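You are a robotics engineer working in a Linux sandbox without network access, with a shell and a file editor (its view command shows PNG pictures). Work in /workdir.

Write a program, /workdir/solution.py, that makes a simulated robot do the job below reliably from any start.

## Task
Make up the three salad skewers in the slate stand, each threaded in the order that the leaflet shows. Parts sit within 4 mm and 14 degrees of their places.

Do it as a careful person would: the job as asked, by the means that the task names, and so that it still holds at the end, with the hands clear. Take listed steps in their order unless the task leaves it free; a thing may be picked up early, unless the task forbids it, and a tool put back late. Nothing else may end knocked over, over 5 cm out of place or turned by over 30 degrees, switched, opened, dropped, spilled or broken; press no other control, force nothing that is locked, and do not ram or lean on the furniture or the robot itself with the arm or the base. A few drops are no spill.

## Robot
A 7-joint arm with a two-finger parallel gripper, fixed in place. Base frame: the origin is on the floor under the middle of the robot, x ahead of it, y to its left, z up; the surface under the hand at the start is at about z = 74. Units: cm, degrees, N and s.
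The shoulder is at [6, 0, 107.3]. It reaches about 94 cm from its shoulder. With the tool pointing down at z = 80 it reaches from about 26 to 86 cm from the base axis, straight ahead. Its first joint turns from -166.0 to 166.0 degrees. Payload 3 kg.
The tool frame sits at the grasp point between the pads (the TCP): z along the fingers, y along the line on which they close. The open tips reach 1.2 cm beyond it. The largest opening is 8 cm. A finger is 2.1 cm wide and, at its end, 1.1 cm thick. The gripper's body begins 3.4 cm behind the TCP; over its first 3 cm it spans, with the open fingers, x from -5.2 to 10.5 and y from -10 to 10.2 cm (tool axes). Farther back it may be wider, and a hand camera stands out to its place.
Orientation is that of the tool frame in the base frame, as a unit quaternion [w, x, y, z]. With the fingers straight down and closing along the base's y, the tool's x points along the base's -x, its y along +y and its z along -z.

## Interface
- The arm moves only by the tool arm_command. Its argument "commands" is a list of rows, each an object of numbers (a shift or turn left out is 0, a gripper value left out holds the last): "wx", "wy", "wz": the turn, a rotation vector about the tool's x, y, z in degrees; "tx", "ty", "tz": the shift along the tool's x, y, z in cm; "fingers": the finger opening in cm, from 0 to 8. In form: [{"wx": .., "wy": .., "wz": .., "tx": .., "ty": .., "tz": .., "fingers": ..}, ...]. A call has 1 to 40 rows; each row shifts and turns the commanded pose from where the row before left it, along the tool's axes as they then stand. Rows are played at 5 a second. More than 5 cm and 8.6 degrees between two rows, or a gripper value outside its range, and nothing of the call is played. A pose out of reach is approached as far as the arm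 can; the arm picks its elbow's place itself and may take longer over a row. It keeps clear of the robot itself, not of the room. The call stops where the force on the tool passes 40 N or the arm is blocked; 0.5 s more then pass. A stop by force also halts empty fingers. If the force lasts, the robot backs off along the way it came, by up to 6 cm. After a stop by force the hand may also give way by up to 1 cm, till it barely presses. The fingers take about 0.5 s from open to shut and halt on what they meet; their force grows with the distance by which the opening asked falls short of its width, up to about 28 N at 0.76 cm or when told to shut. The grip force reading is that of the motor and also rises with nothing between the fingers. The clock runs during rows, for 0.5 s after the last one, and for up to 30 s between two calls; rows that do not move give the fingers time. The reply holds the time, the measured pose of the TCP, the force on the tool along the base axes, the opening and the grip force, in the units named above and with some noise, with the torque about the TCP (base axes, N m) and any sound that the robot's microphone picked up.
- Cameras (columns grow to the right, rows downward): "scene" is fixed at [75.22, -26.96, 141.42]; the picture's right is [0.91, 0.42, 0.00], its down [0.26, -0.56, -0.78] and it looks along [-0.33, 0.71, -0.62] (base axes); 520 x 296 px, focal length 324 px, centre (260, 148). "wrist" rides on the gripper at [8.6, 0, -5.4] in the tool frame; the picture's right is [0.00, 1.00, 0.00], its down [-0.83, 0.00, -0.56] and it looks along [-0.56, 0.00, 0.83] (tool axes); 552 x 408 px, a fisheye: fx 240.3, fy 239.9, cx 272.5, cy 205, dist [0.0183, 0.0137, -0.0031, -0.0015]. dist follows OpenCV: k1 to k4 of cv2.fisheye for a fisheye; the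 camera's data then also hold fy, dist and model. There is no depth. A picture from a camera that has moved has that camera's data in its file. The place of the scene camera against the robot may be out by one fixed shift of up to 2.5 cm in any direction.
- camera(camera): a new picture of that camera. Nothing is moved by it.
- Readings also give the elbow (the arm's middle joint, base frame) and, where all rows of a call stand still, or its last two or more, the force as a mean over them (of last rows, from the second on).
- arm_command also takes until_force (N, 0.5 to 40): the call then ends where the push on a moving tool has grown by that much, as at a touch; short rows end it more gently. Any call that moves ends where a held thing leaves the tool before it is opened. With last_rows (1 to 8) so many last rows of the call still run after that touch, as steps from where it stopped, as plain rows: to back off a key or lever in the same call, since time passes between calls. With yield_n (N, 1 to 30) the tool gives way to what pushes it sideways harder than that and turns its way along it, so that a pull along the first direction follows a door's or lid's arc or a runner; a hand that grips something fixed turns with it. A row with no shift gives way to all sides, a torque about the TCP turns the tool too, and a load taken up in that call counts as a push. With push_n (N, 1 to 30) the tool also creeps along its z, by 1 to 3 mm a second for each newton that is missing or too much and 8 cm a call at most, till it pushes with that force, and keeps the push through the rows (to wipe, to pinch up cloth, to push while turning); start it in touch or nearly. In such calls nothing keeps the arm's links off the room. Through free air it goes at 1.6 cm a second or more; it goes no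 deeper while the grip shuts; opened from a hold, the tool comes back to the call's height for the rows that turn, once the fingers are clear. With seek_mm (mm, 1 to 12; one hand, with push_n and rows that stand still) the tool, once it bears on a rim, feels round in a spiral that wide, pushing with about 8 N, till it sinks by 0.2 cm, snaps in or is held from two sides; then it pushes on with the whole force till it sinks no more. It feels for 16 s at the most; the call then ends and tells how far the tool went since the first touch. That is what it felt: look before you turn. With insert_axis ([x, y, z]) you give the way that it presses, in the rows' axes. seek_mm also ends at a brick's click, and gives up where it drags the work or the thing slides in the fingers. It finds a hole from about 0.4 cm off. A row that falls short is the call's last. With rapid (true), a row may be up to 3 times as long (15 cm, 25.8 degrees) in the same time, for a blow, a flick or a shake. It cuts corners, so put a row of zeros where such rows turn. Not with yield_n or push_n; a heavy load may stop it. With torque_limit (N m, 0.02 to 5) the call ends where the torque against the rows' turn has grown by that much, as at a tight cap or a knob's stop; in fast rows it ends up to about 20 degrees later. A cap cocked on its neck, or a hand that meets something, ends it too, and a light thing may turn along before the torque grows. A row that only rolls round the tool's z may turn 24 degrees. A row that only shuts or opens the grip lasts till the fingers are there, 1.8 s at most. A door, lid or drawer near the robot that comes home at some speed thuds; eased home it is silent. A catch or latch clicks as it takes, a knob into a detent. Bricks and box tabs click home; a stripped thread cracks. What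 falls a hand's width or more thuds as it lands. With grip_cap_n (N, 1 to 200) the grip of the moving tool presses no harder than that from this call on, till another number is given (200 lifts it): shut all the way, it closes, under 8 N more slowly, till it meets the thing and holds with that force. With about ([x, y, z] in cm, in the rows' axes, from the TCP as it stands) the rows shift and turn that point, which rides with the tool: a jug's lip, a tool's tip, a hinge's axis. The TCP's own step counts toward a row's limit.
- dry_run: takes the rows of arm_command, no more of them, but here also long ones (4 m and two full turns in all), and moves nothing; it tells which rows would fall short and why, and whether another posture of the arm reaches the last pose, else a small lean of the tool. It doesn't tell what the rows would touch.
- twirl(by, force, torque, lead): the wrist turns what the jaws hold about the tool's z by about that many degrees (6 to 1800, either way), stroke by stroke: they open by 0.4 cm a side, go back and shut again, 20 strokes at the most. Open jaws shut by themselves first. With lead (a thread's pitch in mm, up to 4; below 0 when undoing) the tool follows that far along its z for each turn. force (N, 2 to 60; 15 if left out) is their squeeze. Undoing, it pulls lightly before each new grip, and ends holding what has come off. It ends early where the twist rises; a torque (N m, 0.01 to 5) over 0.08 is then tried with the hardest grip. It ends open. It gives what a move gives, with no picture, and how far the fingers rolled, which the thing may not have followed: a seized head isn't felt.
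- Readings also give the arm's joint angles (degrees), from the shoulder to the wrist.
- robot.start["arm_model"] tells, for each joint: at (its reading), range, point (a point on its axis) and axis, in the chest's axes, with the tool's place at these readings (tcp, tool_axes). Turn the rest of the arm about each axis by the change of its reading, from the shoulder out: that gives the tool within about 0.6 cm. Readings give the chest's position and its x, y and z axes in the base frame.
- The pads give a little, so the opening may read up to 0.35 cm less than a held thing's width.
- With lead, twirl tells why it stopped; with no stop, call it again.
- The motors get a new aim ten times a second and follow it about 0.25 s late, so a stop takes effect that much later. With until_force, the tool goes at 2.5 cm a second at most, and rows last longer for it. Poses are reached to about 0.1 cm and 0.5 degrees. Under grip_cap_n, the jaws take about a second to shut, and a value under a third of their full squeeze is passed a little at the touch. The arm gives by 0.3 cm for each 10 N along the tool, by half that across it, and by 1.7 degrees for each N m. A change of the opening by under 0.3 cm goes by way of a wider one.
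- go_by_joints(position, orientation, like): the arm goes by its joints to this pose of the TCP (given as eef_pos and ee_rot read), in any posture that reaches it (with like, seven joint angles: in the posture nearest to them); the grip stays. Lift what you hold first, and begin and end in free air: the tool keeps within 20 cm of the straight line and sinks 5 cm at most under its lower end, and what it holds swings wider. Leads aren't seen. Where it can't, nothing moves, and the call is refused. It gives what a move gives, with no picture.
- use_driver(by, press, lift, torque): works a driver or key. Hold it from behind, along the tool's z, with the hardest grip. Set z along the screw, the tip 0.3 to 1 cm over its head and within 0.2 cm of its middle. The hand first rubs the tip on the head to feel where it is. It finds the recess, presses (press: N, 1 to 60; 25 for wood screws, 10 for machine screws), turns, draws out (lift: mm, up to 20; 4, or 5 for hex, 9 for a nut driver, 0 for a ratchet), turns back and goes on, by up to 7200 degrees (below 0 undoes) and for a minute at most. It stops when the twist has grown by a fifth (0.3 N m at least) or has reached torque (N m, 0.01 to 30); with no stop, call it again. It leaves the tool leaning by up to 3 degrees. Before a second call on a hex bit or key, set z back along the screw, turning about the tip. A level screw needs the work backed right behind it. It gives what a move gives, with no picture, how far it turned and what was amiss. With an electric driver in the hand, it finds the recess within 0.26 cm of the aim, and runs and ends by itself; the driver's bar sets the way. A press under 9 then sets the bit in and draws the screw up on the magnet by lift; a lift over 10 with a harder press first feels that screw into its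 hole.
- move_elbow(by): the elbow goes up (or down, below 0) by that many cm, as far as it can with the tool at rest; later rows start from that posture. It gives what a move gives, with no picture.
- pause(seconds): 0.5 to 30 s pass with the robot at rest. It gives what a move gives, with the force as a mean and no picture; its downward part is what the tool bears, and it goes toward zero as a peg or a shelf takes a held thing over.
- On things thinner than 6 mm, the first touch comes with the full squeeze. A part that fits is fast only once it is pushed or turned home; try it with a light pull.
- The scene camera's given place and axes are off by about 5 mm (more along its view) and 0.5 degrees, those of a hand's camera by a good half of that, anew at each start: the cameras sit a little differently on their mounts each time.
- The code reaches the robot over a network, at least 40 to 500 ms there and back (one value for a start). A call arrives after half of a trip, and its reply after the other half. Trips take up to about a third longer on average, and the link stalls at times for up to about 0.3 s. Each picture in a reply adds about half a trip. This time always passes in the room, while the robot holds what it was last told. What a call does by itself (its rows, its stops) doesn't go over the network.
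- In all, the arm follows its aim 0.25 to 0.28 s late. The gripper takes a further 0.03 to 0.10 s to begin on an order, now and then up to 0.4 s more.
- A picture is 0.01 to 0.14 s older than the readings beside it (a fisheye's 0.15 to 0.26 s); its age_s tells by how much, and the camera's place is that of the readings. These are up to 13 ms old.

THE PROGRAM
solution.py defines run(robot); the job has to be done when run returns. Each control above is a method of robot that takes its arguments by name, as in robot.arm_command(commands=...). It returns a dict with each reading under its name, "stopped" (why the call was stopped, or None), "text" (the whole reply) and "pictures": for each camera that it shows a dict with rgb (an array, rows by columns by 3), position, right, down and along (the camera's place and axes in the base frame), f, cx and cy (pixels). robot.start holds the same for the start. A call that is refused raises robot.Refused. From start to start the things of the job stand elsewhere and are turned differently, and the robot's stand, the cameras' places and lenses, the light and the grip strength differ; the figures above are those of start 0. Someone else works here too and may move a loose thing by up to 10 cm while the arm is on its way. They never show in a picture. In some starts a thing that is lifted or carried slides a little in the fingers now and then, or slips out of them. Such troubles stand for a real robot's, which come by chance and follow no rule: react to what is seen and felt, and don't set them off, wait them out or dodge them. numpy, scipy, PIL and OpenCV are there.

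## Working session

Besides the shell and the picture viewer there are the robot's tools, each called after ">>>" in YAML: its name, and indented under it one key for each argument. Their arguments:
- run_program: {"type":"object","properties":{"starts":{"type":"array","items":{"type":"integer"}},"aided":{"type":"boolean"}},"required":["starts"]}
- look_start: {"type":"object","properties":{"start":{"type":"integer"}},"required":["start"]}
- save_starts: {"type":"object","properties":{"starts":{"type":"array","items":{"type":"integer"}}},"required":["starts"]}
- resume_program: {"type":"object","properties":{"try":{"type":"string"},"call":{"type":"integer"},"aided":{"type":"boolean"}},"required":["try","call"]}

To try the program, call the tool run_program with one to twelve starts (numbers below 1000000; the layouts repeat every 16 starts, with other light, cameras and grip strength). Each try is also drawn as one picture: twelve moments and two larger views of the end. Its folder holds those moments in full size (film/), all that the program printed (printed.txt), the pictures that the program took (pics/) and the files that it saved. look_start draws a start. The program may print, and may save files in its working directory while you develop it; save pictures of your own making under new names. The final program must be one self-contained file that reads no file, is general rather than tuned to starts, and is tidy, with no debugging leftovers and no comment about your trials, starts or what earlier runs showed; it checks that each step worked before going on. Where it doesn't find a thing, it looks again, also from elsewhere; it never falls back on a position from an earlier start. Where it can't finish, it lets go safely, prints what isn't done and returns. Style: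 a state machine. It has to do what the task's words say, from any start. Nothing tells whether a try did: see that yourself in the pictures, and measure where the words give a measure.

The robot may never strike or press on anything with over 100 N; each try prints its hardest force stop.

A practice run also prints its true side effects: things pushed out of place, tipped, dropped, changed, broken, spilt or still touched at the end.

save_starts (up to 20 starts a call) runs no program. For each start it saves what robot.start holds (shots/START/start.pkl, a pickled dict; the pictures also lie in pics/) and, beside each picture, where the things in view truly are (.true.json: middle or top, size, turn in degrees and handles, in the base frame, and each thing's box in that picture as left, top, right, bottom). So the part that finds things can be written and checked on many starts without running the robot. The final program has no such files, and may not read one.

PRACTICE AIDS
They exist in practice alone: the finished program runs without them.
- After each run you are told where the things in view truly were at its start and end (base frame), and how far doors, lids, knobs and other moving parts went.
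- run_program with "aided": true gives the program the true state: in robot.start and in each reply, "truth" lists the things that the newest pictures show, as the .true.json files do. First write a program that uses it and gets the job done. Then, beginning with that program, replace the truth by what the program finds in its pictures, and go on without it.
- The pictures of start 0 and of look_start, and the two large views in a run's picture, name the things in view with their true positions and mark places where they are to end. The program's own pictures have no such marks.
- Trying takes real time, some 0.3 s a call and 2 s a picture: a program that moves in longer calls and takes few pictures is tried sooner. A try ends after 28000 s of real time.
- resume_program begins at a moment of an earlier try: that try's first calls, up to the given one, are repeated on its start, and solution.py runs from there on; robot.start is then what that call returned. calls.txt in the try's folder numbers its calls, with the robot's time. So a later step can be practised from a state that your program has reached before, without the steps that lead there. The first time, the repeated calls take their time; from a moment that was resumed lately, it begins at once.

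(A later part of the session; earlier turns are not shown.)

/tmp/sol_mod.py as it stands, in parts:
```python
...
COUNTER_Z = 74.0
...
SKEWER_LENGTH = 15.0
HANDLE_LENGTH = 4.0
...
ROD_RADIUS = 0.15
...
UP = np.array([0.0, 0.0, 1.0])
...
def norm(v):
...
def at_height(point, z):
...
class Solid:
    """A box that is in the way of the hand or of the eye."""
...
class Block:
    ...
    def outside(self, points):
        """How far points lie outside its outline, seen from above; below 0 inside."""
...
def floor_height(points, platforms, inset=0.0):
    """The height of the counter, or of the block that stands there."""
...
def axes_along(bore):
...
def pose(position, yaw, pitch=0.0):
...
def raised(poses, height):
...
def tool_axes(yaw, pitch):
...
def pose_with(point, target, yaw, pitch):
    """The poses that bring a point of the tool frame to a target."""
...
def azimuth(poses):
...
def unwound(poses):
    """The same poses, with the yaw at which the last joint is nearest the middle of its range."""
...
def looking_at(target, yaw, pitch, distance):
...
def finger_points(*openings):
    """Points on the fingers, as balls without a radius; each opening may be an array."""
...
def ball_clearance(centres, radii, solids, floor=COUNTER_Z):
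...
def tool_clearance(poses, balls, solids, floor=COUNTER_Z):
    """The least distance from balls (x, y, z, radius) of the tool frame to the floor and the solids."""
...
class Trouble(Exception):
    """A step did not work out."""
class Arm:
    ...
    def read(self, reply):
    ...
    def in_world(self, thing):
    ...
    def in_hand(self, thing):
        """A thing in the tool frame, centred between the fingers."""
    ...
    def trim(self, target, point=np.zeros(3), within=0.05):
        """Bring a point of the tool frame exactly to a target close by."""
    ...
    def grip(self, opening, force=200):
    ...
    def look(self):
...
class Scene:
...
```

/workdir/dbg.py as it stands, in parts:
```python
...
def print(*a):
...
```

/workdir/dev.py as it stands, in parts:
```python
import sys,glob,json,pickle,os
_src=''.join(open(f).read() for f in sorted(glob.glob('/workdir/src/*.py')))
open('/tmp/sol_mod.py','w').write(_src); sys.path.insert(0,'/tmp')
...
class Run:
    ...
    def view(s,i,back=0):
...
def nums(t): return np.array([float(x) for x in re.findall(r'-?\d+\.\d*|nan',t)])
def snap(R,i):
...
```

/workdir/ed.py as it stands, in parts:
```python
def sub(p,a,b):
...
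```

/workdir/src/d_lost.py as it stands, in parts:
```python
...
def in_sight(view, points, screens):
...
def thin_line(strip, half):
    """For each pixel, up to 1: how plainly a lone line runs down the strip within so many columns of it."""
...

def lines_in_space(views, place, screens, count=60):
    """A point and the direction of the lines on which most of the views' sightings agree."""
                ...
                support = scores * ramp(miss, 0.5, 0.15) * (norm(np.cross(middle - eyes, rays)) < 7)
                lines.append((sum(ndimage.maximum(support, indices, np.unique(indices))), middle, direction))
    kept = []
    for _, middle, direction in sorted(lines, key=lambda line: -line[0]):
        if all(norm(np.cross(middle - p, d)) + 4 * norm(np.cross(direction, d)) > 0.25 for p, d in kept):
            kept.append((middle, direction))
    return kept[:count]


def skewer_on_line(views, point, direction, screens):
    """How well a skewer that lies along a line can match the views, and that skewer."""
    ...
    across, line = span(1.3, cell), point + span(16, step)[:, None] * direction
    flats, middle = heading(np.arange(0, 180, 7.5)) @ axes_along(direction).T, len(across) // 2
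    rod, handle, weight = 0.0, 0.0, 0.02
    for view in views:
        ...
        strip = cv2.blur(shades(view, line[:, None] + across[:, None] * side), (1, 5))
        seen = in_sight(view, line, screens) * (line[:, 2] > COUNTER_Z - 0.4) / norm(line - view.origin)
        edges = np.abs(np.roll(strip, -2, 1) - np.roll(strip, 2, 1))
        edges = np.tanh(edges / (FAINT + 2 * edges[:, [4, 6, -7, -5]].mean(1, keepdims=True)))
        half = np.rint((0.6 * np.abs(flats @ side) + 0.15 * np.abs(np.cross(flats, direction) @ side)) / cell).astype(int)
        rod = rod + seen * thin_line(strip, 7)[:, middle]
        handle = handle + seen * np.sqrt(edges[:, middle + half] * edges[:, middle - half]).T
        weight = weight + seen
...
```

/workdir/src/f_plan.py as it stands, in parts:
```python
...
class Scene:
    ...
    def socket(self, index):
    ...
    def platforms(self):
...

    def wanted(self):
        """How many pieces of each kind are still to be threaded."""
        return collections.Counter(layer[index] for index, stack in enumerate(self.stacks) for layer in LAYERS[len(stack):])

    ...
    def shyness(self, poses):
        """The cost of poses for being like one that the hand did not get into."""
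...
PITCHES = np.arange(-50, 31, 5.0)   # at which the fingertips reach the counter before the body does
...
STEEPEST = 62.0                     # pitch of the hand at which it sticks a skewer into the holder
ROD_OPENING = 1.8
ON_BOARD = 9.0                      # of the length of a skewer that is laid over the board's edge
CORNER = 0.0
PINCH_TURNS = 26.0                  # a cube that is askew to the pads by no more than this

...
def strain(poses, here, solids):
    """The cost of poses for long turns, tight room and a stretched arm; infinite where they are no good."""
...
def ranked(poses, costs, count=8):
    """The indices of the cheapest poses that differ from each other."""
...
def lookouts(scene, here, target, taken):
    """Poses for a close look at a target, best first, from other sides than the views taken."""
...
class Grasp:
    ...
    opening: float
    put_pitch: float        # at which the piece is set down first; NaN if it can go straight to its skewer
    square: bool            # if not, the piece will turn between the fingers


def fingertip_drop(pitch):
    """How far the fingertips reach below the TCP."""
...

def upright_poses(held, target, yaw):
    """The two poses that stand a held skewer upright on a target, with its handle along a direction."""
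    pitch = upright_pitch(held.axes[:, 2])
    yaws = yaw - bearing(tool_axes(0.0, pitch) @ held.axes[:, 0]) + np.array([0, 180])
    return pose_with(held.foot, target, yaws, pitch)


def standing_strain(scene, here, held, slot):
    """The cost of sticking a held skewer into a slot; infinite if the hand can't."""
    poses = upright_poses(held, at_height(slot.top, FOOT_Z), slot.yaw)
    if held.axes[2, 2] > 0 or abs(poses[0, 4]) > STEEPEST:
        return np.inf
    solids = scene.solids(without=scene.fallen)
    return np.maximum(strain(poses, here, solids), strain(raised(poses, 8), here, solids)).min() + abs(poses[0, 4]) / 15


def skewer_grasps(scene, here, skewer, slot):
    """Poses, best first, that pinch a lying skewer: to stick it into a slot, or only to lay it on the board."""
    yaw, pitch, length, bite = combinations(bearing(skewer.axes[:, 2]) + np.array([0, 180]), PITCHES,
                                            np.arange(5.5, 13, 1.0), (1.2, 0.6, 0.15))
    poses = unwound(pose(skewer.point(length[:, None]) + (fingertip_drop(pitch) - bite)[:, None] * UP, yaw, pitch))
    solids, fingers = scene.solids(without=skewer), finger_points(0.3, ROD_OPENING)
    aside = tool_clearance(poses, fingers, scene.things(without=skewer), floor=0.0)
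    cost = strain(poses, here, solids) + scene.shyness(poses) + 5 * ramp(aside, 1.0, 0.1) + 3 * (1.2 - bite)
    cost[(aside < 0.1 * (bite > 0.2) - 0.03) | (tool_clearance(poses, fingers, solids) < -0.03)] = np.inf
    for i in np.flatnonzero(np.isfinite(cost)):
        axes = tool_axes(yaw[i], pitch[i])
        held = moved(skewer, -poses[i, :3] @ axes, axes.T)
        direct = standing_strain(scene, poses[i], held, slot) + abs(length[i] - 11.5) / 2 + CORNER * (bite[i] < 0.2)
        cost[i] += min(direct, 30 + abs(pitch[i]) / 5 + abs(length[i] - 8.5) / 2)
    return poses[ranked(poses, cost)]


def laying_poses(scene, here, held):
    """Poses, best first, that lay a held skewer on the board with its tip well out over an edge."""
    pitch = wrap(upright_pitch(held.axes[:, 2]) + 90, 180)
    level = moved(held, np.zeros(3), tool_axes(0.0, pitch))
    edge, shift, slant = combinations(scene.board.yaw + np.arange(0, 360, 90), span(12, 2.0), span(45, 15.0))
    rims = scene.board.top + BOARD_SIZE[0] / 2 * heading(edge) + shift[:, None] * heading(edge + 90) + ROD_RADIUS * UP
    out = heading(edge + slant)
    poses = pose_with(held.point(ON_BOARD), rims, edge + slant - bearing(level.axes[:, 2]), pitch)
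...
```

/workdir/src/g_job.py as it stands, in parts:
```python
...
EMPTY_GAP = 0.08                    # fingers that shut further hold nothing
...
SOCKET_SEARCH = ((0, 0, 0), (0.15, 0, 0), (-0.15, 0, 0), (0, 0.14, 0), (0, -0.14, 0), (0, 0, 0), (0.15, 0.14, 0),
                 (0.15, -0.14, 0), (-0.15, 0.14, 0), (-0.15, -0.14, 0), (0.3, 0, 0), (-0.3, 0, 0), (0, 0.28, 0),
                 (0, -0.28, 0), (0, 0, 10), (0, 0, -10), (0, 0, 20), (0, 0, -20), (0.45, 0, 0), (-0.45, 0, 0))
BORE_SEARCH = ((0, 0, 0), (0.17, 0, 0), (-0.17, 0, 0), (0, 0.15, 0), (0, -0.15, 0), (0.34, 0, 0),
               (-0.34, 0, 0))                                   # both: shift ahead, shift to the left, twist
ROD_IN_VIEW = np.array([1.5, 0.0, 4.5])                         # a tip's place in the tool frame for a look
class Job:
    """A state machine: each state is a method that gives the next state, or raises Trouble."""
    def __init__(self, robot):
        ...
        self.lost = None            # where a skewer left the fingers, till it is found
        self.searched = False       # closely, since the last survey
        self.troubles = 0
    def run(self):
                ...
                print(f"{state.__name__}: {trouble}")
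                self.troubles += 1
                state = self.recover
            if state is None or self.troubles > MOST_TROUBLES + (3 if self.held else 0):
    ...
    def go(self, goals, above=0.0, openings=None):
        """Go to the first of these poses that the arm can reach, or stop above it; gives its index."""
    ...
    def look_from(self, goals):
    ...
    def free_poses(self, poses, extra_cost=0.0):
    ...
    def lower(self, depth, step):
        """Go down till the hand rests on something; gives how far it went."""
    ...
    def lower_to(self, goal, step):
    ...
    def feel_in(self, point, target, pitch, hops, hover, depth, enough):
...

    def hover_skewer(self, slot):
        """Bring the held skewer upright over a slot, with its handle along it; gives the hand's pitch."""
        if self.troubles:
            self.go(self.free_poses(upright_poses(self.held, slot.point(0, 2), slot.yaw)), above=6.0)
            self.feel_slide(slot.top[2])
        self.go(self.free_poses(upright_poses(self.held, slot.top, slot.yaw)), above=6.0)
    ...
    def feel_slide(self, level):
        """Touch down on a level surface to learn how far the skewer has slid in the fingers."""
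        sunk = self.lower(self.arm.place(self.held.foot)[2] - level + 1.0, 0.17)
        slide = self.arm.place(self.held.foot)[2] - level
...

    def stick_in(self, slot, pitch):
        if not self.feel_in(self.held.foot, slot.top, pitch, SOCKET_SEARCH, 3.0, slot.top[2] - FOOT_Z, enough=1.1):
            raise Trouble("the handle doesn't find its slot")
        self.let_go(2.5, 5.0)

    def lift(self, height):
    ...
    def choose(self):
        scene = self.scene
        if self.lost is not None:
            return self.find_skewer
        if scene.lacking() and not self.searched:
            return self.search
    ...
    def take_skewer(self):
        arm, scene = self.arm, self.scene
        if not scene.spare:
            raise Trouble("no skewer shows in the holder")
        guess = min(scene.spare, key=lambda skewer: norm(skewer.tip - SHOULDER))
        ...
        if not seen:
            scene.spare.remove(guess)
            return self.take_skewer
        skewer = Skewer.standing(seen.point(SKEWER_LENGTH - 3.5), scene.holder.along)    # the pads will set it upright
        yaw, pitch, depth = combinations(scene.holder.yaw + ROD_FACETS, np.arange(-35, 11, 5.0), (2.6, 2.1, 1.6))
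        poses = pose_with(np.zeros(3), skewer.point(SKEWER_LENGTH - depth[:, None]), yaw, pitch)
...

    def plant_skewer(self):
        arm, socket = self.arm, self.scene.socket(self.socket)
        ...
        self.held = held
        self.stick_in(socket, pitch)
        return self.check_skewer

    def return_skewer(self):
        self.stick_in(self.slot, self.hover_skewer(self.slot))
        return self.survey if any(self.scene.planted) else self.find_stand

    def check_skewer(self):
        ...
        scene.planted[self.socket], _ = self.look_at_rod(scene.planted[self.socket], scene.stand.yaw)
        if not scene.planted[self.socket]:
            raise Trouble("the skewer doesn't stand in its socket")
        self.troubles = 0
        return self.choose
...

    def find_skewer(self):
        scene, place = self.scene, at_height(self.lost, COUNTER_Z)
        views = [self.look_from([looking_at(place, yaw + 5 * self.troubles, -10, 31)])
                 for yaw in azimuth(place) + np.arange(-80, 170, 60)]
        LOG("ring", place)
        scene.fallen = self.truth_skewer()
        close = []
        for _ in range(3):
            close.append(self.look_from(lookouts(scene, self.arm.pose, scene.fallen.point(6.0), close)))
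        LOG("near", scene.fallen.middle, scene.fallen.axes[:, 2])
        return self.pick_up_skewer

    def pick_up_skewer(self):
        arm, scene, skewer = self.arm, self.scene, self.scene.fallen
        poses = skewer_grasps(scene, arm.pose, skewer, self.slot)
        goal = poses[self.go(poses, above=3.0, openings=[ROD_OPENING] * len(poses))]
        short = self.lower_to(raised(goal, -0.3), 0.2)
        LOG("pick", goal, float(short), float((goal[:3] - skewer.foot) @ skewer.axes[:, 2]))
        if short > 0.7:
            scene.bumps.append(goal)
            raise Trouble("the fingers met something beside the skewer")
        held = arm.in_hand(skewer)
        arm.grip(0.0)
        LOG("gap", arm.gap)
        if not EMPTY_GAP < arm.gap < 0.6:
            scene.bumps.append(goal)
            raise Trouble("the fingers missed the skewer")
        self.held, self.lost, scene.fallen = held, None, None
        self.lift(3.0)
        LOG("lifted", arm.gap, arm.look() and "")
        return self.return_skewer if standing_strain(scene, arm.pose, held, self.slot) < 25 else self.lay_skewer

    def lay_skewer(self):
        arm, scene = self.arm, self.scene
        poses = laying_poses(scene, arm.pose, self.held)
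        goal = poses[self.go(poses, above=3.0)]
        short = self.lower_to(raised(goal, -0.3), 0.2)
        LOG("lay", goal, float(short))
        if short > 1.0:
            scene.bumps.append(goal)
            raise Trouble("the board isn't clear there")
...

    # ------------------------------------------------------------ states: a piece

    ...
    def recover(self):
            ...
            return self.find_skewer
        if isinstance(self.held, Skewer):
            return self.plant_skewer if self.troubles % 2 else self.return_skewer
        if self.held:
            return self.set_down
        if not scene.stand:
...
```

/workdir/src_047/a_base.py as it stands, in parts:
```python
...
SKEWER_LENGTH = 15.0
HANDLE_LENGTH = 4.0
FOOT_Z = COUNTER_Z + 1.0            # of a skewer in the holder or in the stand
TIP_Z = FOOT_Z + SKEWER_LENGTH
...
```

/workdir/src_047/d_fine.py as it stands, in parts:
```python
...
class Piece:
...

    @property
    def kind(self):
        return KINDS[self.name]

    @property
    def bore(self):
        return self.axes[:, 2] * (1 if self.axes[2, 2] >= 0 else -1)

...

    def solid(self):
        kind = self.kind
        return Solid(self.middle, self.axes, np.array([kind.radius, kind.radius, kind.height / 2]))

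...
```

```bash
cd /workdir && python3 - <<'EOF'
from ed import sub
f='d_lost.py'
sub(f,"seen = in_sight(view, line, screens) * (line[:, 2] > COUNTER_Z - 0.4) / norm(line - view.origin)","seen = in_sight(view, line, screens) / norm(line - view.origin)")
sub(f,"rod = rod + seen * thin_line(strip, 7)[:, middle]","rod = rod + seen * (thin_line(strip, 7)[:, middle] - 0.3)")
sub(f,"handle = handle + seen * np.sqrt(edges[:, middle + half] * edges[:, middle - half]).T","handle = handle + seen * (np.sqrt(edges[:, middle + half] * edges[:, middle - half]).T - 0.3)")
sub(f,"def lines_in_space(views, place, screens, count=60):","def lines_in_space(views, place, screens, count=150):")
sub(f,'''                lines.append((sum(ndimage.maximum(support, indices, np.unique(indices))), middle, direction))
''','''                lines.append((sum(support[indices == index].max() for index in set(indices)), middle, direction))
''')
sub(f,'''        if all(norm(np.cross(middle - p, d)) + 4 * norm(np.cross(direction, d)) > 0.25 for p, d in kept):
            kept.append((middle, direction))
    return kept[:count]
''','''        if len(kept) < count and all(norm(np.cross(middle - p, d)) + 4 * norm(np.cross(direction, d)) > 0.25 for p, d in kept):
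            kept.append((middle, direction))
    return kept
''')
open('/workdir/src/'+f,'a').write('''

def can_rest(skewer, platforms):
    """Whether a skewer could stand or lie there, and is not just the edge of a block."""
    points = skewer.point(np.arange(SKEWER_LENGTH + 1)[:, None])
    gaps = points[:, 2] - floor_height(points, platforms, 0.4)
    if skewer.is_upright:
        return -3.2 < gaps[0] < 1.0
    on_edge = max(np.mean(np.abs(block.outside(points)) < 0.7) for block in platforms)
    return -0.7 < gaps.min() < 0.7 and gaps.max() < 8 and on_edge < 0.5


def spot_skewers(views, place, platforms, clutter):
    """What may be a skewer around a place, the likeliest first; clutter is known to be none."""
    screens = clutter + [block.solid(-0.1) for block in platforms]
    matches = [skewer_on_line(views, *line, screens) for line in lines_in_space(views, place, clutter)]
    found = []
    for score, skewer in sorted(matches, key=lambda match: -match[0]):
        if score > 0.15 and can_rest(skewer, platforms) and all(norm(skewer.middle - other.middle) > 3 for other in found):
            LOG("candidate", float(score), skewer.middle, skewer.axes[:, 2], skewer.axes[:, 0])
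            found.append(skewer)
    return found


def measure_fallen(views, skewer, platforms, clutter):
    """A fallen skewer as close views show it; None if they don't."""
    screens = clutter + [block.solid(-0.1) for block in platforms]
    for _ in range(2):
        found = [offsets for offsets in (rod_offsets(view, skewer, HANDLE_LENGTH + 0.4, screens) for view in views) if offsets]
        if not found:
            return None
        sides, offsets = (np.array(column) for column in zip(*found))
        foot, tip = np.linalg.solve(sides.T @ sides + 0.03 * np.eye(3), sides.T @ offsets).T
        skewer = Skewer.between(skewer.foot + foot, skewer.tip + tip, skewer.axes[:, 0])
        score, skewer = skewer_on_line(views, skewer.middle, skewer.axes[:, 2], screens)
    LOG("close", float(score), skewer.middle, skewer.axes[:, 2], skewer.axes[:, 0], len(found))
    if score < 0.33 or not can_rest(skewer, platforms):
        return None
    if skewer.is_upright:
        return skewer
    level = floor_height(skewer.point(HANDLE_LENGTH), platforms) + ROD_RADIUS
    if max(abs(skewer.foot[2] - level), abs(skewer.tip[2] - level)) > 0.6:
        return skewer
    return Skewer.between(at_height(skewer.foot, level), at_height(skewer.tip, level), np.cross(UP, skewer.axes[:, 2]))
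''')
sub('d_fine.py','''    def solid(self):
        return Solid(self.middle, self.axes, np.array([0.3, 0.3, SKEWER_LENGTH / 2]))
''','''    @property
    def is_upright(self):
        return self.axes[2, 2] > 0.97

    def solid(self, radius=0.3):
        return Solid(self.middle, self.axes, np.array([radius, radius, SKEWER_LENGTH / 2]))
''')
sub('f_plan.py','''    def wanted(self):
''','''    def clutter(self):
        """What shows thin lines and is not a fallen skewer."""
        return [skewer.solid(0.7) for skewer in self.spare + self.planted if skewer] + [self.leaflet]

    def wanted(self):
''')
EOF
cat > t91.py <<'EOF'
from t90 import *
import dev
def one(c):
    d,i,place,j,q=c; R,sc,views,close=setup(c); log=[]
    S.LOG=lambda *a:log.append(' '.join('%.2f'%x if isinstance(x,float) else str(x) for x in a))
    t0=time.time(); F=spot_skewers(views,place,sc.platforms(),sc.clutter())
    txt='%s %d t %.0f truth %s'%(d[-3:],i,time.time()-t0,q); T=None
    for s,l in list(zip(F,log))[:4]:
        txt+='\n   '+l+(' <<<' if norm(s.middle-q[:3])<1.5 else '')
        if norm(s.middle-q[:3])<1.5: T=s
    if T:
        m=measure_fallen(close,T,sc.platforms(),sc.clutter()); txt+='\n     '+log[-1]+' -> %s'%(m and (m.middle-q[:3],m.axes[:,2]-q[3:]),)
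    return txt
if __name__=='__main__':
    with Pool(2) as p:
        for t in p.map(one,cases()): print(t)
EOF
OMP_NUM_THREADS=1 python3 t91.py
```

```text
576 111 t 28 truth [28.6  62.3  77.55  0.94  0.34  0.  ]
   candidate 0.49 [28.57 62.38 77.53] [0.94 0.34 0.  ] [ 0.32 -0.88  0.35] <<<
   candidate 0.22 [35.87 51.4  77.38] [ 0.37 -0.93  0.  ] [-0.54 -0.22  0.81]
   candidate 0.21 [33.04 49.11 77.12] [ 0.94 -0.35  0.07] [-0.09 -0.43 -0.9 ]
   candidate 0.19 [14.67 48.69 74.14] [ 0.7  -0.71  0.08] [-0.41 -0.49 -0.77]
     close 0.53 [29.55 62.62 77.56] [ 0.94  0.34 -0.  ] [ 0.33 -0.92  0.22] 3 -> (array([0.95, 0.32, 0.  ]), array([ 0., -0.,  0.]))
577 98 t 28 truth [ 5.9  65.7  74.15 -0.36 -0.93  0.  ]
   candidate 0.46 [ 5.84 65.73 74.  ] [-0.37 -0.93  0.  ] [-0.93  0.37 -0.05] <<<
   candidate 0.24 [ 8.46 55.07 74.28] [-0.7   0.72 -0.04] [-0.71 -0.7  -0.1 ]
   candidate 0.17 [24.25 64.42 78.7 ] [ 0.42 -0.8   0.43] [ 0.32 -0.31 -0.89]
   candidate 0.16 [28.48 57.5  77.33] [-0.94  0.31  0.13] [-0.26 -0.43 -0.86]
     close 0.53 [ 5.91 65.7  74.07] [-0.37 -0.93 -0.  ] [-0.93  0.37 -0.04] 3 -> (array([0.01, 0.  , 0.  ]), array([-0.01,  0.  ,  0.  ]))
577 145 t 32 truth [48.9  25.8  75.35  0.71 -0.71  0.  ]
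   candidate 0.60 [49.05 25.67 75.25] [ 0.71 -0.71 -0.04] [-0.64 -0.61 -0.46] <<<
   candidate 0.21 [31.55 31.91 74.71] [ 0.67 -0.72  0.18] [-0.08 -0.31 -0.95]
   candidate 0.18 [35.86 27.78 75.37] [-0.75  0.64  0.16] [-0.32 -0.13 -0.94]
     close 0.67 [49.04 25.66 75.28] [ 0.71 -0.7   0.  ] [-0.7  -0.71  0.04] 2 -> (array([ 0.14, -0.14,  0.  ]), array([0.  , 0.01, 0.  ]))
578 90 t 34 truth [12.3  63.6  77.55  0.28 -0.96  0.  ]
   candidate 0.47 [-3.53 77.16 73.85] [0.72 0.69 0.  ] [ 0.58 -0.6   0.54]
   candidate 0.46 [ 9.52 90.01 73.92] [0.73 0.68 0.07] [ 0.61 -0.7   0.38]
   candidate 0.42 [ 4.36 84.86 74.01] [0.74 0.67 0.09] [ 0.56 -0.68  0.48]
   candidate 0.41 [12.4  63.39 77.28] [ 0.28 -0.96  0.  ] [-0.95 -0.27  0.15] <<<
     close 0.55 [12.36 63.51 77.51] [ 0.28 -0.96  0.01] [-0.95 -0.28 -0.11] 3 -> (array([ 0.06, -0.09, -0.04]), array([-0.  , -0.  ,  0.01]))
579 101 t 29 truth [18.3  72.6  74.15  1.    0.09  0.  ]
   candidate 0.32 [18.42 72.47 74.  ] [0.99 0.1  0.  ] [ 0.06 -0.6   0.8 ] <<<
   candidate 0.27 [13.36 50.04 74.48] [-0.72  0.69  0.  ] [-0.12 -0.12 -0.99]
   candidate 0.21 [17.14 46.12 74.28] [-0.69  0.72  0.04] [-0.13 -0.18  0.98]
   candidate 0.20 [22.01 61.02 77.1 ] [ 0.93 -0.34  0.1 ] [ 0.07 -0.1  -0.99]
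     close 0.61 [18.66 72.54 74.04] [ 1.    0.08 -0.01] [-0.01 -0.   -1.  ] 3 -> (array([ 0.36, -0.06,  0.  ]), array([-0.  , -0.01,  0.  ]))
579 146 t 26 truth [52.1  22.2  75.35  0.71 -0.71  0.  ]
   candidate 0.42 [52.14 22.12 74.92] [ 0.72 -0.69 -0.11] [-0.65 -0.61 -0.45] <<<
   candidate 0.38 [60.48 27.2  75.03] [ 0.68  0.73 -0.05] [-0.22  0.14 -0.97]
   candidate 0.28 [33.2  30.11 74.25] [ 0.69 -0.72  0.  ] [-0.16 -0.15  0.98]
   candidate 0.26 [67.69 34.34 74.24] [-0.66 -0.74 -0.11] [-0.18  0.02  0.98]
     close 0.56 [52.32 21.9  75.23] [ 0.71 -0.71 -0.01] [-0.67 -0.66 -0.34] 3 -> (array([ 0.22, -0.3 ,  0.  ]), array([-0.,  0.,  0.]))
581 123 t 35 truth [13.3  67.1  77.2   0.9  -0.16  0.41]
   candidate 0.55 [13.5  67.12 77.22] [ 0.9  -0.13  0.42] [ 0.07 -0.89 -0.44] <<<
   candidate 0.27 [12.86 43.41 74.13] [-0.69  0.72  0.  ] [-0.25 -0.24  0.94]
   candidate 0.21 [ 5.49 51.06 74.3 ] [ 0.7  -0.71  0.09] [-0.32 -0.42 -0.85]
     close 0.51 [13.61 67.11 77.28] [ 0.9  -0.14  0.41] [-0.21 -0.97  0.13] 3 -> (array([0.31, 0.01, 0.08]), array([-0.  ,  0.02,  0.  ]))
583 82 t 20 truth [52.2  48.   74.15  0.87 -0.5   0.  ]
   candidate 0.39 [52.29 48.01 73.75] [ 0.87 -0.5   0.  ] [-0.41 -0.71 -0.58] <<<
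   candidate 0.27 [55.58 46.15 74.13] [ 0.9  -0.43 -0.09] [-0.02 -0.26  0.97]
     close 0.59 [52.42 47.98 73.96] [ 0.87 -0.5  -0.  ] [-0.49 -0.87  0.04] 3 -> (array([ 0.22, -0.02,  0.  ]), array([-0.,  0.,  0.]))
585 126 t 19 truth [28.8  65.6  74.15  0.73 -0.68  0.  ]
   candidate 0.49 [ 5.84 78.81 74.35] [-0.74 -0.66 -0.07] [ 0.42 -0.55  0.73]
   candidate 0.49 [ 9.71 82.94 74.09] [-0.66 -0.75  0.08] [-0.61  0.47 -0.64]
   candidate 0.44 [ 1.17 74.54 74.  ] [0.72 0.69 0.  ] [ 0.58 -0.6   0.54]
   candidate 0.33 [29.1  65.26 74.  ] [ 0.72 -0.69  0.  ] [-0.66 -0.69  0.3 ] <<<
     close 0.51 [29.12 65.27 74.13] [ 0.73 -0.68  0.01] [-0.2  -0.22 -0.95] 3 -> (array([ 0.32, -0.33,  0.  ]), array([0., 0., 0.]))
585 190 t 26 truth [28.8  65.6  74.15  0.73 -0.68  0.  ]
   candidate 0.43 [ 7.21 80.52 74.  ] [0.72 0.69 0.  ] [ 0.58 -0.6   0.54]
   candidate 0.31 [29.04 65.36 74.12] [ 0.73 -0.68  0.05] [-0.64 -0.65  0.42] <<<
   candidate 0.28 [31.23 63.23 74.39] [ 0.74 -0.67  0.  ] [-0.15 -0.16  0.98]
     close 0.46 [29.16 65.29 74.05] [ 0.73 -0.68 -0.01] [-0.65 -0.7   0.3 ] 3 -> (array([ 0.36, -0.31,  0.  ]), array([ 0., -0.,  0.]))
586 138 t 32 truth [17.2  72.4  77.3  -0.32  0.87  0.37]
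   candidate 0.46 [17.15 72.5  77.26] [-0.3   0.85  0.42] [-0.41  0.28 -0.87] <<<
   candidate 0.23 [18.35 45.38 74.7 ] [-0.67  0.74  0.08] [-0.68 -0.57 -0.45]
   candidate 0.23 [14.33 49.12 74.23] [-0.72  0.69 -0.08] [-0.3  -0.2   0.93]
   candidate 0.21 [21.37 42.09 74.45] [-0.69  0.72  0.  ] [-0.49 -0.47  0.73]
     close 0.35 [17.33 72.15 77.21] [-0.35  0.86  0.37] [-0.36  0.24 -0.9 ] 3 -> (array([ 0.13, -0.25, -0.09]), array([-0.03, -0.01, -0.  ]))
586 200 t 25 truth [17.2  72.4  77.3  -0.32  0.87  0.37]
   candidate 0.44 [17.15 72.46 77.39] [-0.34  0.88  0.34] [-0.15 -0.41  0.9 ] <<<
   candidate 0.30 [18.11 68.33 77.81] [ 0.07 -0.82  0.57] [ 0.27 -0.54 -0.8 ]
   candidate 0.24 [19.37 44.31 74.62] [-0.66  0.74  0.08] [-0.46 -0.49  0.74]
   candidate 0.23 [16.09 47.35 74.47] [-0.7   0.72 -0.04] [-0.36 -0.3   0.88]
     close 0.40 [17.37 71.94 77.1 ] [-0.34  0.87  0.36] [-0.25 -0.46  0.85] 3 -> (array([ 0.17, -0.46, -0.2 ]), array([-0.02, -0.  , -0.01]))
```

```bash
cd /workdir && python3 - <<'EOF'
from ed import sub
import re
f='d_lost.py'
sub(f,'''def spot_skewers(views, place, platforms, clutter):''','''def on_grey_ground(views, skewer):
    """The counter and all that a skewer can lie on are grey."""
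    beside = skewer.point(np.arange(SKEWER_LENGTH + 1)[:, None, None]) + 1.2 * heading(np.arange(0, 360, 45.0))
    chroma = np.concatenate([np.ptp(view.sample(beside), axis=-1)[view.shows(beside)] for view in views])
    return skewer.is_upright or np.mean(chroma > 40) < 0.2


def spot_skewers(views, place, platforms, clutter):''')
sub(f,'''    for score, skewer in sorted(matches, key=lambda match: -match[0]):
        if score > 0.15 and can_rest(skewer, platforms) and all(norm(skewer.middle - other.middle) > 3 for other in found):
''','''    for score, skewer in sorted(matches, key=lambda match: 0.015 * norm((match[1].middle - place)[:2]) - match[0]):
        is_new = all(norm(skewer.middle - other.middle) > 3 for other in found)
        if score > 0.15 and is_new and can_rest(skewer, platforms) and on_grey_ground(views, skewer):
''')
sub(f,"if score < 0.33 or not","if score < 0.3 or not")
sub(f,'''    if skewer.is_upright:
        return skewer
    level =''','''    level =''')
sub(f,'''    return Skewer.between(at_height(skewer.foot, level), at_height(skewer.tip, level), np.cross(UP, skewer.axes[:, 2]))
''','''    flat = UP if abs(skewer.axes[2, 0]) > 0.9 else np.cross(UP, skewer.axes[:, 2])
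    return Skewer.between(at_height(skewer.foot, level), at_height(skewer.tip, level), flat)
''')
s=open('/workdir/src/f_plan.py').read()
s=s[:s.index('def upright_poses')]+'''def upright_poses(held, target, yaw):
    """The two poses that stand a held skewer upright on a target, with its handle along a direction."""
    pitch = upright_pitch(held.axes[:, 2])
    yaws = yaw - bearing(tool_axes(0.0, pitch) @ held.axes[:, 0]) + np.array([0, 180])
    return pose_with(held.foot, target, yaws, pitch)


def level_pitch(held):
    """The pitch of the hand at which a held skewer lies level."""
    return wrap(upright_pitch(held.axes[:, 2]) + 90, 180)


def standing_strain(scene, here, held, slot):
    """The cost of sticking a held skewer into a slot; infinite if the hand can't."""
    poses, solids = upright_poses(held, at_height(slot.top, FOOT_Z), slot.yaw), scene.solids(without=scene.fallen)
    if held.axes[2, 2] > 0 or abs(poses[0, 4]) > STEEPEST:
        return np.inf
    return np.max([strain(raised(poses, height), here, solids) for height in (0, 3, 8)], 0).min() + abs(poses[0, 4]) / 10


def skewer_grasps(scene, here, skewer, slot):
    """Ways to pinch a lying skewer, best first: to stick it into a slot, or only to lay it on the board."""
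    yaw, pitch, length, bite, play = combinations(bearing(skewer.axes[:, 2]) + np.array([0, 180]), PITCHES,
                                                  (1.5, 2.5, *np.arange(5.5, 13.6)), (1.2, 0.7, ROD_RADIUS), (1.5, 0.7))
    width = np.where(length < HANDLE_LENGTH, HANDLE_WIDTH, 2 * ROD_RADIUS)
    poses = unwound(pose(skewer.point(length[:, None]) + (fingertip_drop(pitch) - bite)[:, None] * UP, yaw, pitch))
    fingers = finger_points(width, width + play)
    aside = tool_clearance(poses, fingers, scene.things(without=skewer), floor=0.0)
    under = tool_clearance(poses, fingers, [scene.board.solid()])
    cost = (strain(poses, here, scene.solids()) + scene.shyness(poses) + 3 * ramp(aside, 1.0, 0.0) - 3 * bite - play
            + 10 * (length < HANDLE_LENGTH))
    on_top = (bite == ROD_RADIUS) & (floor_height(poses[:, :3], scene.platforms(), 1.0) > scene.board.top[2])
    cost[(aside < np.where(on_top, -0.35, -0.05)) | (under < -0.01)] = np.inf
    puts = np.zeros(len(cost))
    for i in np.flatnonzero(np.isfinite(cost)):
        axes = tool_axes(yaw[i], pitch[i])
        held = moved(skewer, -poses[i, :3] @ axes, axes.T)
        puts[i] = level_pitch(held)
        laying = 30 + abs(puts[i]) / 5 + abs(length[i] - 9.5) / 2 if PITCHES[0] <= puts[i] <= PITCHES[-1] else np.inf
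        is_firm = bite[i] > ROD_RADIUS and abs(skewer.axes[2, 2]) < 0.01 and length[i] > ON_BOARD
        direct = standing_strain(scene, poses[i], held, slot) + abs(length[i] - 11.5) / 2 if is_firm else np.inf
        cost[i] += min(direct, laying)
        puts[i] = np.nan if direct < laying else puts[i]
    return [Grasp(poses[i], width[i] + play[i], puts[i], True) for i in ranked(poses, cost)]


def laying_poses(scene, here, held):
    """Poses, best first, that lay a held skewer on the board with its tip well out over an edge."""
    board, pitch = scene.board, level_pitch(held)
    edge, shift, slant = combinations(board.yaw + np.arange(0, 360, 90), span(12, 2.0), span(45, 15.0))
    rims = board.top + BOARD_SIZE[0] / 2 * heading(edge) + shift[:, None] * heading(edge + 90) + ROD_RADIUS * UP
    out = heading(edge + slant)
    poses = pose_with(held.point(ON_BOARD), rims, edge + slant - bearing(tool_axes(0.0, pitch) @ held.axes[:, 2]), pitch)
    poses[:, 2] = np.maximum(poses[:, 2], board.top[2] + fingertip_drop(pitch))
    line = rims[:, None] + (np.arange(SKEWER_LENGTH + 1) - ON_BOARD)[:, None] * out[:, None]
    regrasps = unwound(pose(rims + 2.5 * out + 0.4 * UP, edge + slant, -45))
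    things, solids = scene.things(), scene.solids()
    room = np.min([ball_clearance(line, 0.6, things, floor=0.0)]
                  + [tool_clearance(grips, finger_points(3.0), things, floor=0.0) for grips in (poses, regrasps)], 0)
    cost = (strain(poses, here, solids) + 2 * strain(regrasps, here, solids) + 6 * ramp(room, 2.5, 0.5)
            + np.abs(slant) / 30 + scene.shyness(poses))
    cost[(room < 0.5) | (board.outside(line[:, 0]) > -1)] = np.inf
    return poses[ranked(poses, cost)]
'''
s=s.replace("ROD_OPENING = 1.8\n","").replace("CORNER = 0.0\n","")
s=s.replace("NaN if it can go straight to its skewer","NaN if it can go straight to its place").replace("# at which the piece is set down first","# at which the thing is set down first")
open('/workdir/src/f_plan.py','w').write(s)
sub('a_base.py','HANDLE_LENGTH = 4.0\n','HANDLE_LENGTH, HANDLE_WIDTH = 4.0, 1.2\n')
sub('d_lost.py','(0.6 * np.abs(flats @ side) + 0.15 * np.abs(np.cross(flats, direction) @ side)) / cell).astype(int)','(HANDLE_WIDTH / 2 * np.abs(flats @ side) + ROD_RADIUS * np.abs(thins @ side)) / cell).astype(int)')
sub('d_lost.py','''    flats, middle = heading(np.arange(0, 180, 7.5)) @ axes_along(direction).T, len(across) // 2
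''','''    flats = heading(np.arange(0, 180, 7.5)) @ axes_along(direction).T
    thins, middle = np.cross(flats, direction), len(across) // 2
''')

g='g_job.py'
s=open('/workdir/src/g_job.py').read()
a=s.index('    def find_skewer(self):'); b=s.index('    # ------------------------------------------------------------ states: a piece')
s=s[:a]+'''    def find_skewer(self):
        """Look round where a skewer left the fingers, from high enough to pass over it if it has landed upright."""
        scene, place = self.scene, at_height(self.lost, COUNTER_Z)
        views = [self.look_from([looking_at(place, yaw + 5 * self.troubles, -10, 31)])
                 for yaw in azimuth(place) + np.arange(-80, 170, 60)]
        LOG("ring", place)
        for guess in spot_skewers(views, place, scene.platforms(), scene.clutter())[:4]:
            with contextlib.suppress(Trouble):
                return self.look_at_fallen(guess)
        raise Trouble("the fallen skewer doesn't show")

    def look_at_fallen(self, guess):
        scene, views = self.scene, []
        scene.fallen = guess
        while len(views) < 3:
            views.append(self.look_from(lookouts(scene, self.arm.pose, guess.point(5.0), views)))
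        scene.fallen = measure_fallen(views, guess, scene.platforms(), scene.clutter())
        LOG("near", scene.fallen and scene.fallen.middle, scene.fallen and scene.fallen.axes[:, 2])
        if not scene.fallen:
            raise Trouble("no skewer shows there")
        return self.take_standing if scene.fallen.is_upright else self.take_lying

    def take_standing(self):
        scene, skewer = self.scene, self.scene.fallen
        is_sunk = skewer.foot[2] < FOOT_Z + 1.2
        in_socket = is_sunk and norm((skewer.foot - scene.socket(self.socket).top)[:2]) < 1
        if in_socket or is_sunk and scene.holder.outside(skewer.foot) < 0:
            self.lost = scene.fallen = None
            return self.check_skewer if in_socket else self.survey
        foot = at_height(skewer.point(SKEWER_LENGTH - 3.5), skewer.foot[2])
        skewer = Skewer.between(foot, foot + SKEWER_LENGTH * UP, skewer.axes[:, 0])
        self.pinch_standing(skewer)
        self.pull_out(skewer)
        self.lost = scene.fallen = None
        return self.return_skewer

    def take_lying(self):
        arm, scene, skewer = self.arm, self.scene, self.scene.fallen
        options = skewer_grasps(scene, arm.pose, skewer, self.slot)
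        grasp = options[self.go([g.pose for g in options], above=3.0, openings=[g.opening for g in options])]
        scene.bumps.append(grasp.pose)
        short = self.lower_to(raised(grasp.pose, -0.25), 0.2)
        LOG("pick", grasp.pose, grasp.opening, grasp.put_pitch, float(short), float((grasp.pose[:3] - skewer.foot) @ skewer.axes[:, 2]))
        if short > 0.65:
            raise Trouble("the fingers met something beside the skewer")
        held = arm.in_hand(skewer)
        arm.grip(0.0)
        LOG("gap", arm.gap)
        if not EMPTY_GAP < arm.gap < HANDLE_WIDTH + 0.2:
            arm.grip(grasp.opening)
            raise Trouble("the fingers missed the skewer")
        self.held, self.lost, scene.fallen = held, None, None
        self.lift(3.0)
        return self.return_skewer if np.isnan(grasp.put_pitch) else self.lay_skewer

    def lay_skewer(self):
        """Over the board's edge there is room under the rod for a firm pinch from a slant."""
        arm, scene = self.arm, self.scene
        poses = laying_poses(scene, arm.pose, self.held)
        goal = poses[self.go(poses, above=3.0)]
        scene.bumps.append(goal)
        short = self.lower_to(goal, 0.25)
        LOG("lay", goal, float(short))
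        if short > 1.0:
            raise Trouble("the board isn't clear there")
        skewer = arm.in_world(self.held)
        self.lost = skewer.middle
        self.let_go(2.5, 4.0)
        self.layings += 1
        if self.layings % 3 == 0:
            raise Trouble("the skewer can't be stood up from there")
        return self.look_at_fallen(replace(skewer, middle=at_height(skewer.middle, scene.board.top[2] + ROD_RADIUS)))

'''+s[b:]
open('/workdir/src/g_job.py','w').write(s)
sub(g,'''        self.searched = False       # closely''','''        self.layings = 0            # of a fallen skewer on the board
        self.searched = False       # closely''')
sub(g,'''        if self.lost is not None:
            return self.find_skewer
''','''        if self.lost is not None and None in scene.planted and (self.troubles < 4 or not scene.spare):
            return self.find_skewer
''')
sub(g,'''        arm, scene = self.arm, self.scene
        if not scene.spare:
''','''        scene = self.scene
        if not scene.spare:
''')
sub(g,'''            scene.spare.remove(guess)
            return self.take_skewer
''','''            scene.spare.remove(guess)
            return self.choose
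''')
s=open('/workdir/src/g_job.py').read()
a=s.index('        yaw, pitch, depth = combinations(scene.holder.yaw + ROD_FACETS'); b=s.index('    def plant_skewer')
s=s[:a]+'''        self.pinch_standing(skewer)
        scene.spare.remove(guess)
        self.slot = replace(scene.holder, top=at_height(skewer.foot, scene.holder.top[2]))
        self.pull_out(skewer)
        return self.plant_skewer

'''+s[b:]
open('/workdir/src/g_job.py','w').write(s)
sub(g,'''    def hover_skewer(self, slot):
''','''    def pinch_standing(self, skewer):
        yaw, pitch, depth = combinations(bearing(skewer.axes[:, 0]) + ROD_FACETS, np.arange(-35, 11, 5.0), (2.6, 2.1, 1.6))
        poses = pose_with(np.zeros(3), skewer.point(SKEWER_LENGTH - depth[:, None]), yaw, pitch)
        poses = self.free_poses(poses, np.abs(pitch) / 10 - 3 * depth)
        goal = poses[self.go(poses, above=4.0, openings=[2.0] * len(poses))]
        if self.lower_to(goal, 0.5) > 0.4:
            raise Trouble("the hand met something over the skewer")
        self.arm.trim(goal[:3])
        self.arm.grip(0.0)

    def pull_out(self, skewer):
        if not EMPTY_GAP < self.arm.gap < 0.6:
            raise Trouble("the fingers missed the skewer")
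        self.held = self.arm.in_hand(skewer)
        self.lift(6.5)

    def hover_skewer(self, slot):
''')
sub(g,'''            self.go(self.free_poses(upright_poses(self.held, slot.point(0, 2), slot.yaw)), above=6.0)
''','''            beside = [upright_poses(self.held, slot.point(0, side), slot.yaw) for side in (1.8, -1.8)]
            self.go(self.free_poses(np.vstack(beside)), above=6.0)
''')
sub(g,'''        if self.troubles:
            beside''','''        if self.troubles or slot is self.slot:
            beside''')
sub(g,"self.lower(self.arm.place(self.held.foot)[2] - level + 1.0, 0.17)","self.lower(self.arm.place(self.held.foot)[2] - level + 1.5, 0.17)")
sub(g,'''    def stick_in(self, slot, pitch):
        if not self.feel_in(self.held.foot, slot.top, pitch, SOCKET_SEARCH, 3.0,''','''    def stick_in(self, slot, pitch, hops):
        if not self.feel_in(self.held.foot, slot.top, pitch, hops, 3.0,''')
sub(g,'''        self.let_go(2.5, 5.0)
''','''        self.lost = slot.top                # till it is seen to stand
        self.let_go(2.5, TIP_Z + 2.5 - self.arm.position[2])
''')
sub(g,"        self.stick_in(socket, pitch)\n","        self.stick_in(socket, pitch, SOCKET_SEARCH)\n")
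sub(g,'''        self.stick_in(self.slot, self.hover_skewer(self.slot))
''','''        self.stick_in(self.slot, self.hover_skewer(self.slot), SLOT_SEARCH)
''')
sub(g,'''BORE_SEARCH = (''','''SLOT_SEARCH = tuple((*shift, twist) for twists in ((0, 11, -11), (22, -22))
                    for shift in ((0, 0), (0.15, 0), (-0.15, 0), (0, 0.14), (0, -0.14)) for twist in twists)
BORE_SEARCH = (''')
sub(g,"# both: shift ahead","# all: shift ahead")
sub(g,'''        if isinstance(self.held, Skewer):
            return self.plant_skewer if''','''        if isinstance(self.held, Skewer):
            if PITCHES[0] - 1 < level_pitch(self.held) < PITCHES[-1] + 1:
                return self.lay_skewer
            return self.plant_skewer if''')
EOF
grep -n "lost" src/g_job.py
```

```text
40:        self.lost = None            # where a skewer left the fingers, till it is found
177:        self.lost = slot.top                # till it is seen to stand
257:        if self.lost is not None and None in scene.planted and (self.troubles < 4 or not scene.spare):
337:        scene, place = self.scene, at_height(self.lost, COUNTER_Z)
362:            self.lost = scene.fallen = None
368:        self.lost = scene.fallen = None
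386:        self.held, self.lost, scene.fallen = held, None, None
401:        self.lost = skewer.middle
577:            self.lost = drop
```

```bash
cd /workdir && python3 - <<'EOF'
from ed import sub
g='g_job.py'
sub(g,'''        self.lost = slot.top                # till it is seen to stand
        self.let_go(2.5, TIP_Z + 2.5 - self.arm.position[2])
''','''        self.let_go(2.5, TIP_Z + 3 - self.arm.position[2])
''')
sub(g,'''        if not scene.planted[self.socket]:
            raise''','''        if not scene.planted[self.socket]:
            self.lost = scene.socket(self.socket).top
            raise''')
sub(g,'''        if not scene.spare:
            raise''','''        if not scene.spare:
            self.lost = scene.holder.top
            raise''')
sub(g,'''        self.layings = 0            # of a fallen skewer on the board
''','')
sub(g,'''        self.layings += 1
        if self.layings % 3 == 0:
            raise Trouble("the skewer can't be stood up from there")
''','''        self.troubles += 1
''')
sub(g,'''        scene.bumps.append(goal)
        short = self.lower_to(goal, 0.25)
        LOG("lay", goal, float(short))
        if short > 1.0:
''','''        LOG("lay", goal)
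        if self.lower_to(goal, 0.25) > 1.0:
            scene.bumps.append(goal)
''')
sub(g,'''        scene.bumps.append(grasp.pose)
        short = self.lower_to(raised(grasp.pose, -0.25), 0.2)
        LOG("pick", grasp.pose, grasp.opening, grasp.put_pitch, float(short), float((grasp.pose[:3] - skewer.foot) @ skewer.axes[:, 2]))
        if short > 0.65:
''','''        LOG("pick", grasp.pose, grasp.opening, grasp.put_pitch, float((grasp.pose[:3] - skewer.foot) @ skewer.axes[:, 2]))
        if self.lower_to(raised(grasp.pose, -0.25), 0.2) > 0.65:
            scene.bumps.append(grasp.pose)
''')
sub(g,'''            arm.grip(grasp.opening)
''','''            scene.bumps.append(grasp.pose)
            arm.grip(grasp.opening)
''')
sub(g,'''        LOG("gap", arm.gap)
''','''        LOG("gap", arm.gap, arm.position)
''')
EOF
cat > inject4b.py <<'EOF'

WHICH[:]=[0,0,0,1,2]; SHARE=1.0
Job.choose=_choose
class Done(BaseException): pass
def tr(self):
    self.arm.look(); k=[s for s in self.scene.spare+self.scene.planted if s]
    return [(t['centre'],t['yaw'],t['tilt'],round(t['foot_top_z'][1]-t['foot_top_z'][0],1)) for t in _rec[0].truth or [] if t['name']=='steel skewer' and all(norm(np.array(t['centre'])-s.middle)>1 for s in k)]
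_stick=Job.stick_in
def stick_in(self,slot,pitch,hops):
    if _done: LOG('hover',float(pitch),self.arm.in_world(self.held).middle,tr(self),float(slot.yaw))
    _stick(self,slot,pitch,hops)
    if _done: LOG('stuck',tr(self)); _print('STUCK'); raise Done()
Job.stick_in=stick_in
_check=Job.check_skewer
def check_skewer(self):
    r=_check(self)
    if _done: _print('CHECKED'); raise Done()
    return r
Job.check_skewer=check_skewer
_survey=Job.survey
def survey(self):
    if _done and self.lost is None: _print('IN HOLDER'); raise Done()
    return _survey(self)
Job.survey=survey
_play=Arm.play
def play(self,rows,**k):
    if _done and (len(_rec[0].log)-_done[0]>230 or _rec[1].troubles>3): _print('GAVE UP'); raise Done()
    return _play(self,rows,**k)
Arm.play=play
_run=Job.run
def jrun(self):
    with contextlib.suppress(Done): _run(self)
Job.run=jrun
_cr=Scene.is_cramped; Scene.is_cramped=lambda s,p:False
Job.search=lambda self:(setattr(self,'searched',True),self.choose)[1]
EOF
cat > t92.py <<'EOF'
from dev import *
from t88x import slot_of
import time
for n,i in ((585,144),(586,154)):
    R=Run(f'049_start{n}'); d=snap(R,i); sc=d['scene']; s=sc.fallen; t0=time.time()
    G=skewer_grasps(sc,d['pose'],s,slot_of(sc)); print(n,time.time()-t0)
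    for g in G[:3]: print('  ',g,(g.pose[:3]-s.foot)@s.axes[:,2])
for n in (576,579,583,577,578,581):
    R=Run(f'049_start{n}'); i0=[i for i,l in R.lines if l.startswith('!!')][0]; d=snap(R,i0); sc=d['scene']
    q=[nums(l) for i,l in R.lines if l.startswith('near')][0]
    s=Skewer.between(q[:3]-7.5*q[3:],q[:3]+7.5*q[3:],np.cross(UP,q[3:])); sc.fallen=s; t0=time.time()
    G=skewer_grasps(sc,d['pose'],s,slot_of(sc)); g=G[0]; print(n,'%.1f'%(time.time()-t0),g,(g.pose[:3]-s.foot)@s.axes[:,2])
    if np.isnan(g.put_pitch): continue
    ax=tool_axes(*g.pose[3:]); held=moved(s,-g.pose[:3]@ax,ax.T); sc.fallen=None
    P=laying_poses(sc,g.pose,held); p=P[0]; s=moved(held,p[:3],tool_axes(*p[3:])); print('   lay',len(P),p,s.middle,s.axes[:,2])
    s=Skewer.between(at_height(s.foot,75.35),at_height(s.tip,75.35),s.axes[:,0]); sc.fallen=s
    g=skewer_grasps(sc,p,s,slot_of(sc))[0]; print('   ',g,(g.pose[:3]-s.foot)@s.axes[:,2])
EOF
sed -n 1,5p t88.py > t88x.py; python3 t92.py
```

```text
585 0.8371460437774658
   Grasp(pose=array([ 25.14,  69.01,  75.36, 137.  ,  10.  ]), opening=np.float64(2.7), put_pitch=np.float64(10.0), square=True) 2.4999999999996683
586 0.5182666778564453
576 5.8 Grasp(pose=array([ 32.36,  63.66,  77.91, 199.89,  30.  ]), opening=np.float64(1.8), put_pitch=np.float64(nan), square=True) 11.499999999998467
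579 0.6 Grasp(pose=array([ 24.28,  73.14,  75.43, 185.14,  15.  ]), opening=np.float64(1.8), put_pitch=np.float64(15.0), square=True) 13.499999999998204
   lay 8 [ 56.46  17.89  76.63 135.03  15.  ] [52.22 22.14 75.35] [ 0.71 -0.71 -0.  ]
    Grasp(pose=array([ 56.46,  17.89,  75.73, -44.97, -50.  ]), opening=np.float64(1.8), put_pitch=np.float64(nan), square=True) 13.4999999999982
583 0.5 Grasp(pose=array([ 57.4 ,  45.01,  75.2 , 150.11,   0.  ]), opening=np.float64(1.8), put_pitch=np.float64(0.0), square=True) 13.499999999998208
   lay 8 [ 67.36  -4.49  76.4  180.49   0.  ] [61.36 -4.54 75.35] [1.   0.01 0.  ]
    Grasp(pose=array([ 66.36,  -4.5 ,  75.74,   0.49, -45.  ]), opening=np.float64(1.8), put_pitch=np.float64(nan), square=True) 12.499999999998334
577 0.7 Grasp(pose=array([ 5.18, 63.83, 75.2 , 68.84,  0.  ]), opening=np.float64(1.8), put_pitch=np.float64(0.0), square=True) 9.499999999998728
   lay 5 [ 50.3   24.24  76.4  135.1    0.  ] [48.89 25.65 75.35] [ 0.71 -0.71  0.  ]
    Grasp(pose=array([ 52.43,  22.12,  75.74, -44.9 , -35.  ]), opening=np.float64(1.8), put_pitch=np.float64(nan), square=True) 12.49999999999833
578 0.7 Grasp(pose=array([ 12.3 ,  63.6 ,  77.55, 106.26,   0.  ]), opening=np.float64(1.8), put_pitch=np.float64(0.0), square=True) 7.499999999999007
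   lay 8 [ 60.69  23.63  76.4  135.05   0.  ] [60.69 23.63 76.4 ] [ 0.71 -0.71  0.  ]
    Grasp(pose=array([ 62.81,  21.51,  75.35, 135.05,   0.  ]), opening=np.float64(1.8), put_pitch=np.float64(0.0), square=True) 10.499999999998604
581 0.8 Grasp(pose=array([ 18.69,  66.14,  79.99, -10.08,  25.  ]), opening=np.float64(1.8), put_pitch=np.float64(0.8426723126165143), square=True) 13.635589983031082
   lay 8 [ 66.16  27.76  76.42 -60.03   0.84] [63.1  33.07 76.11] [ 0.5  -0.87 -0.  ]
    Grasp(pose=array([ 65.1 ,  29.61,  75.35, -60.03,   0.  ]), opening=np.float64(1.8), put_pitch=np.float64(0.0), square=True) 11.499999999998469
```

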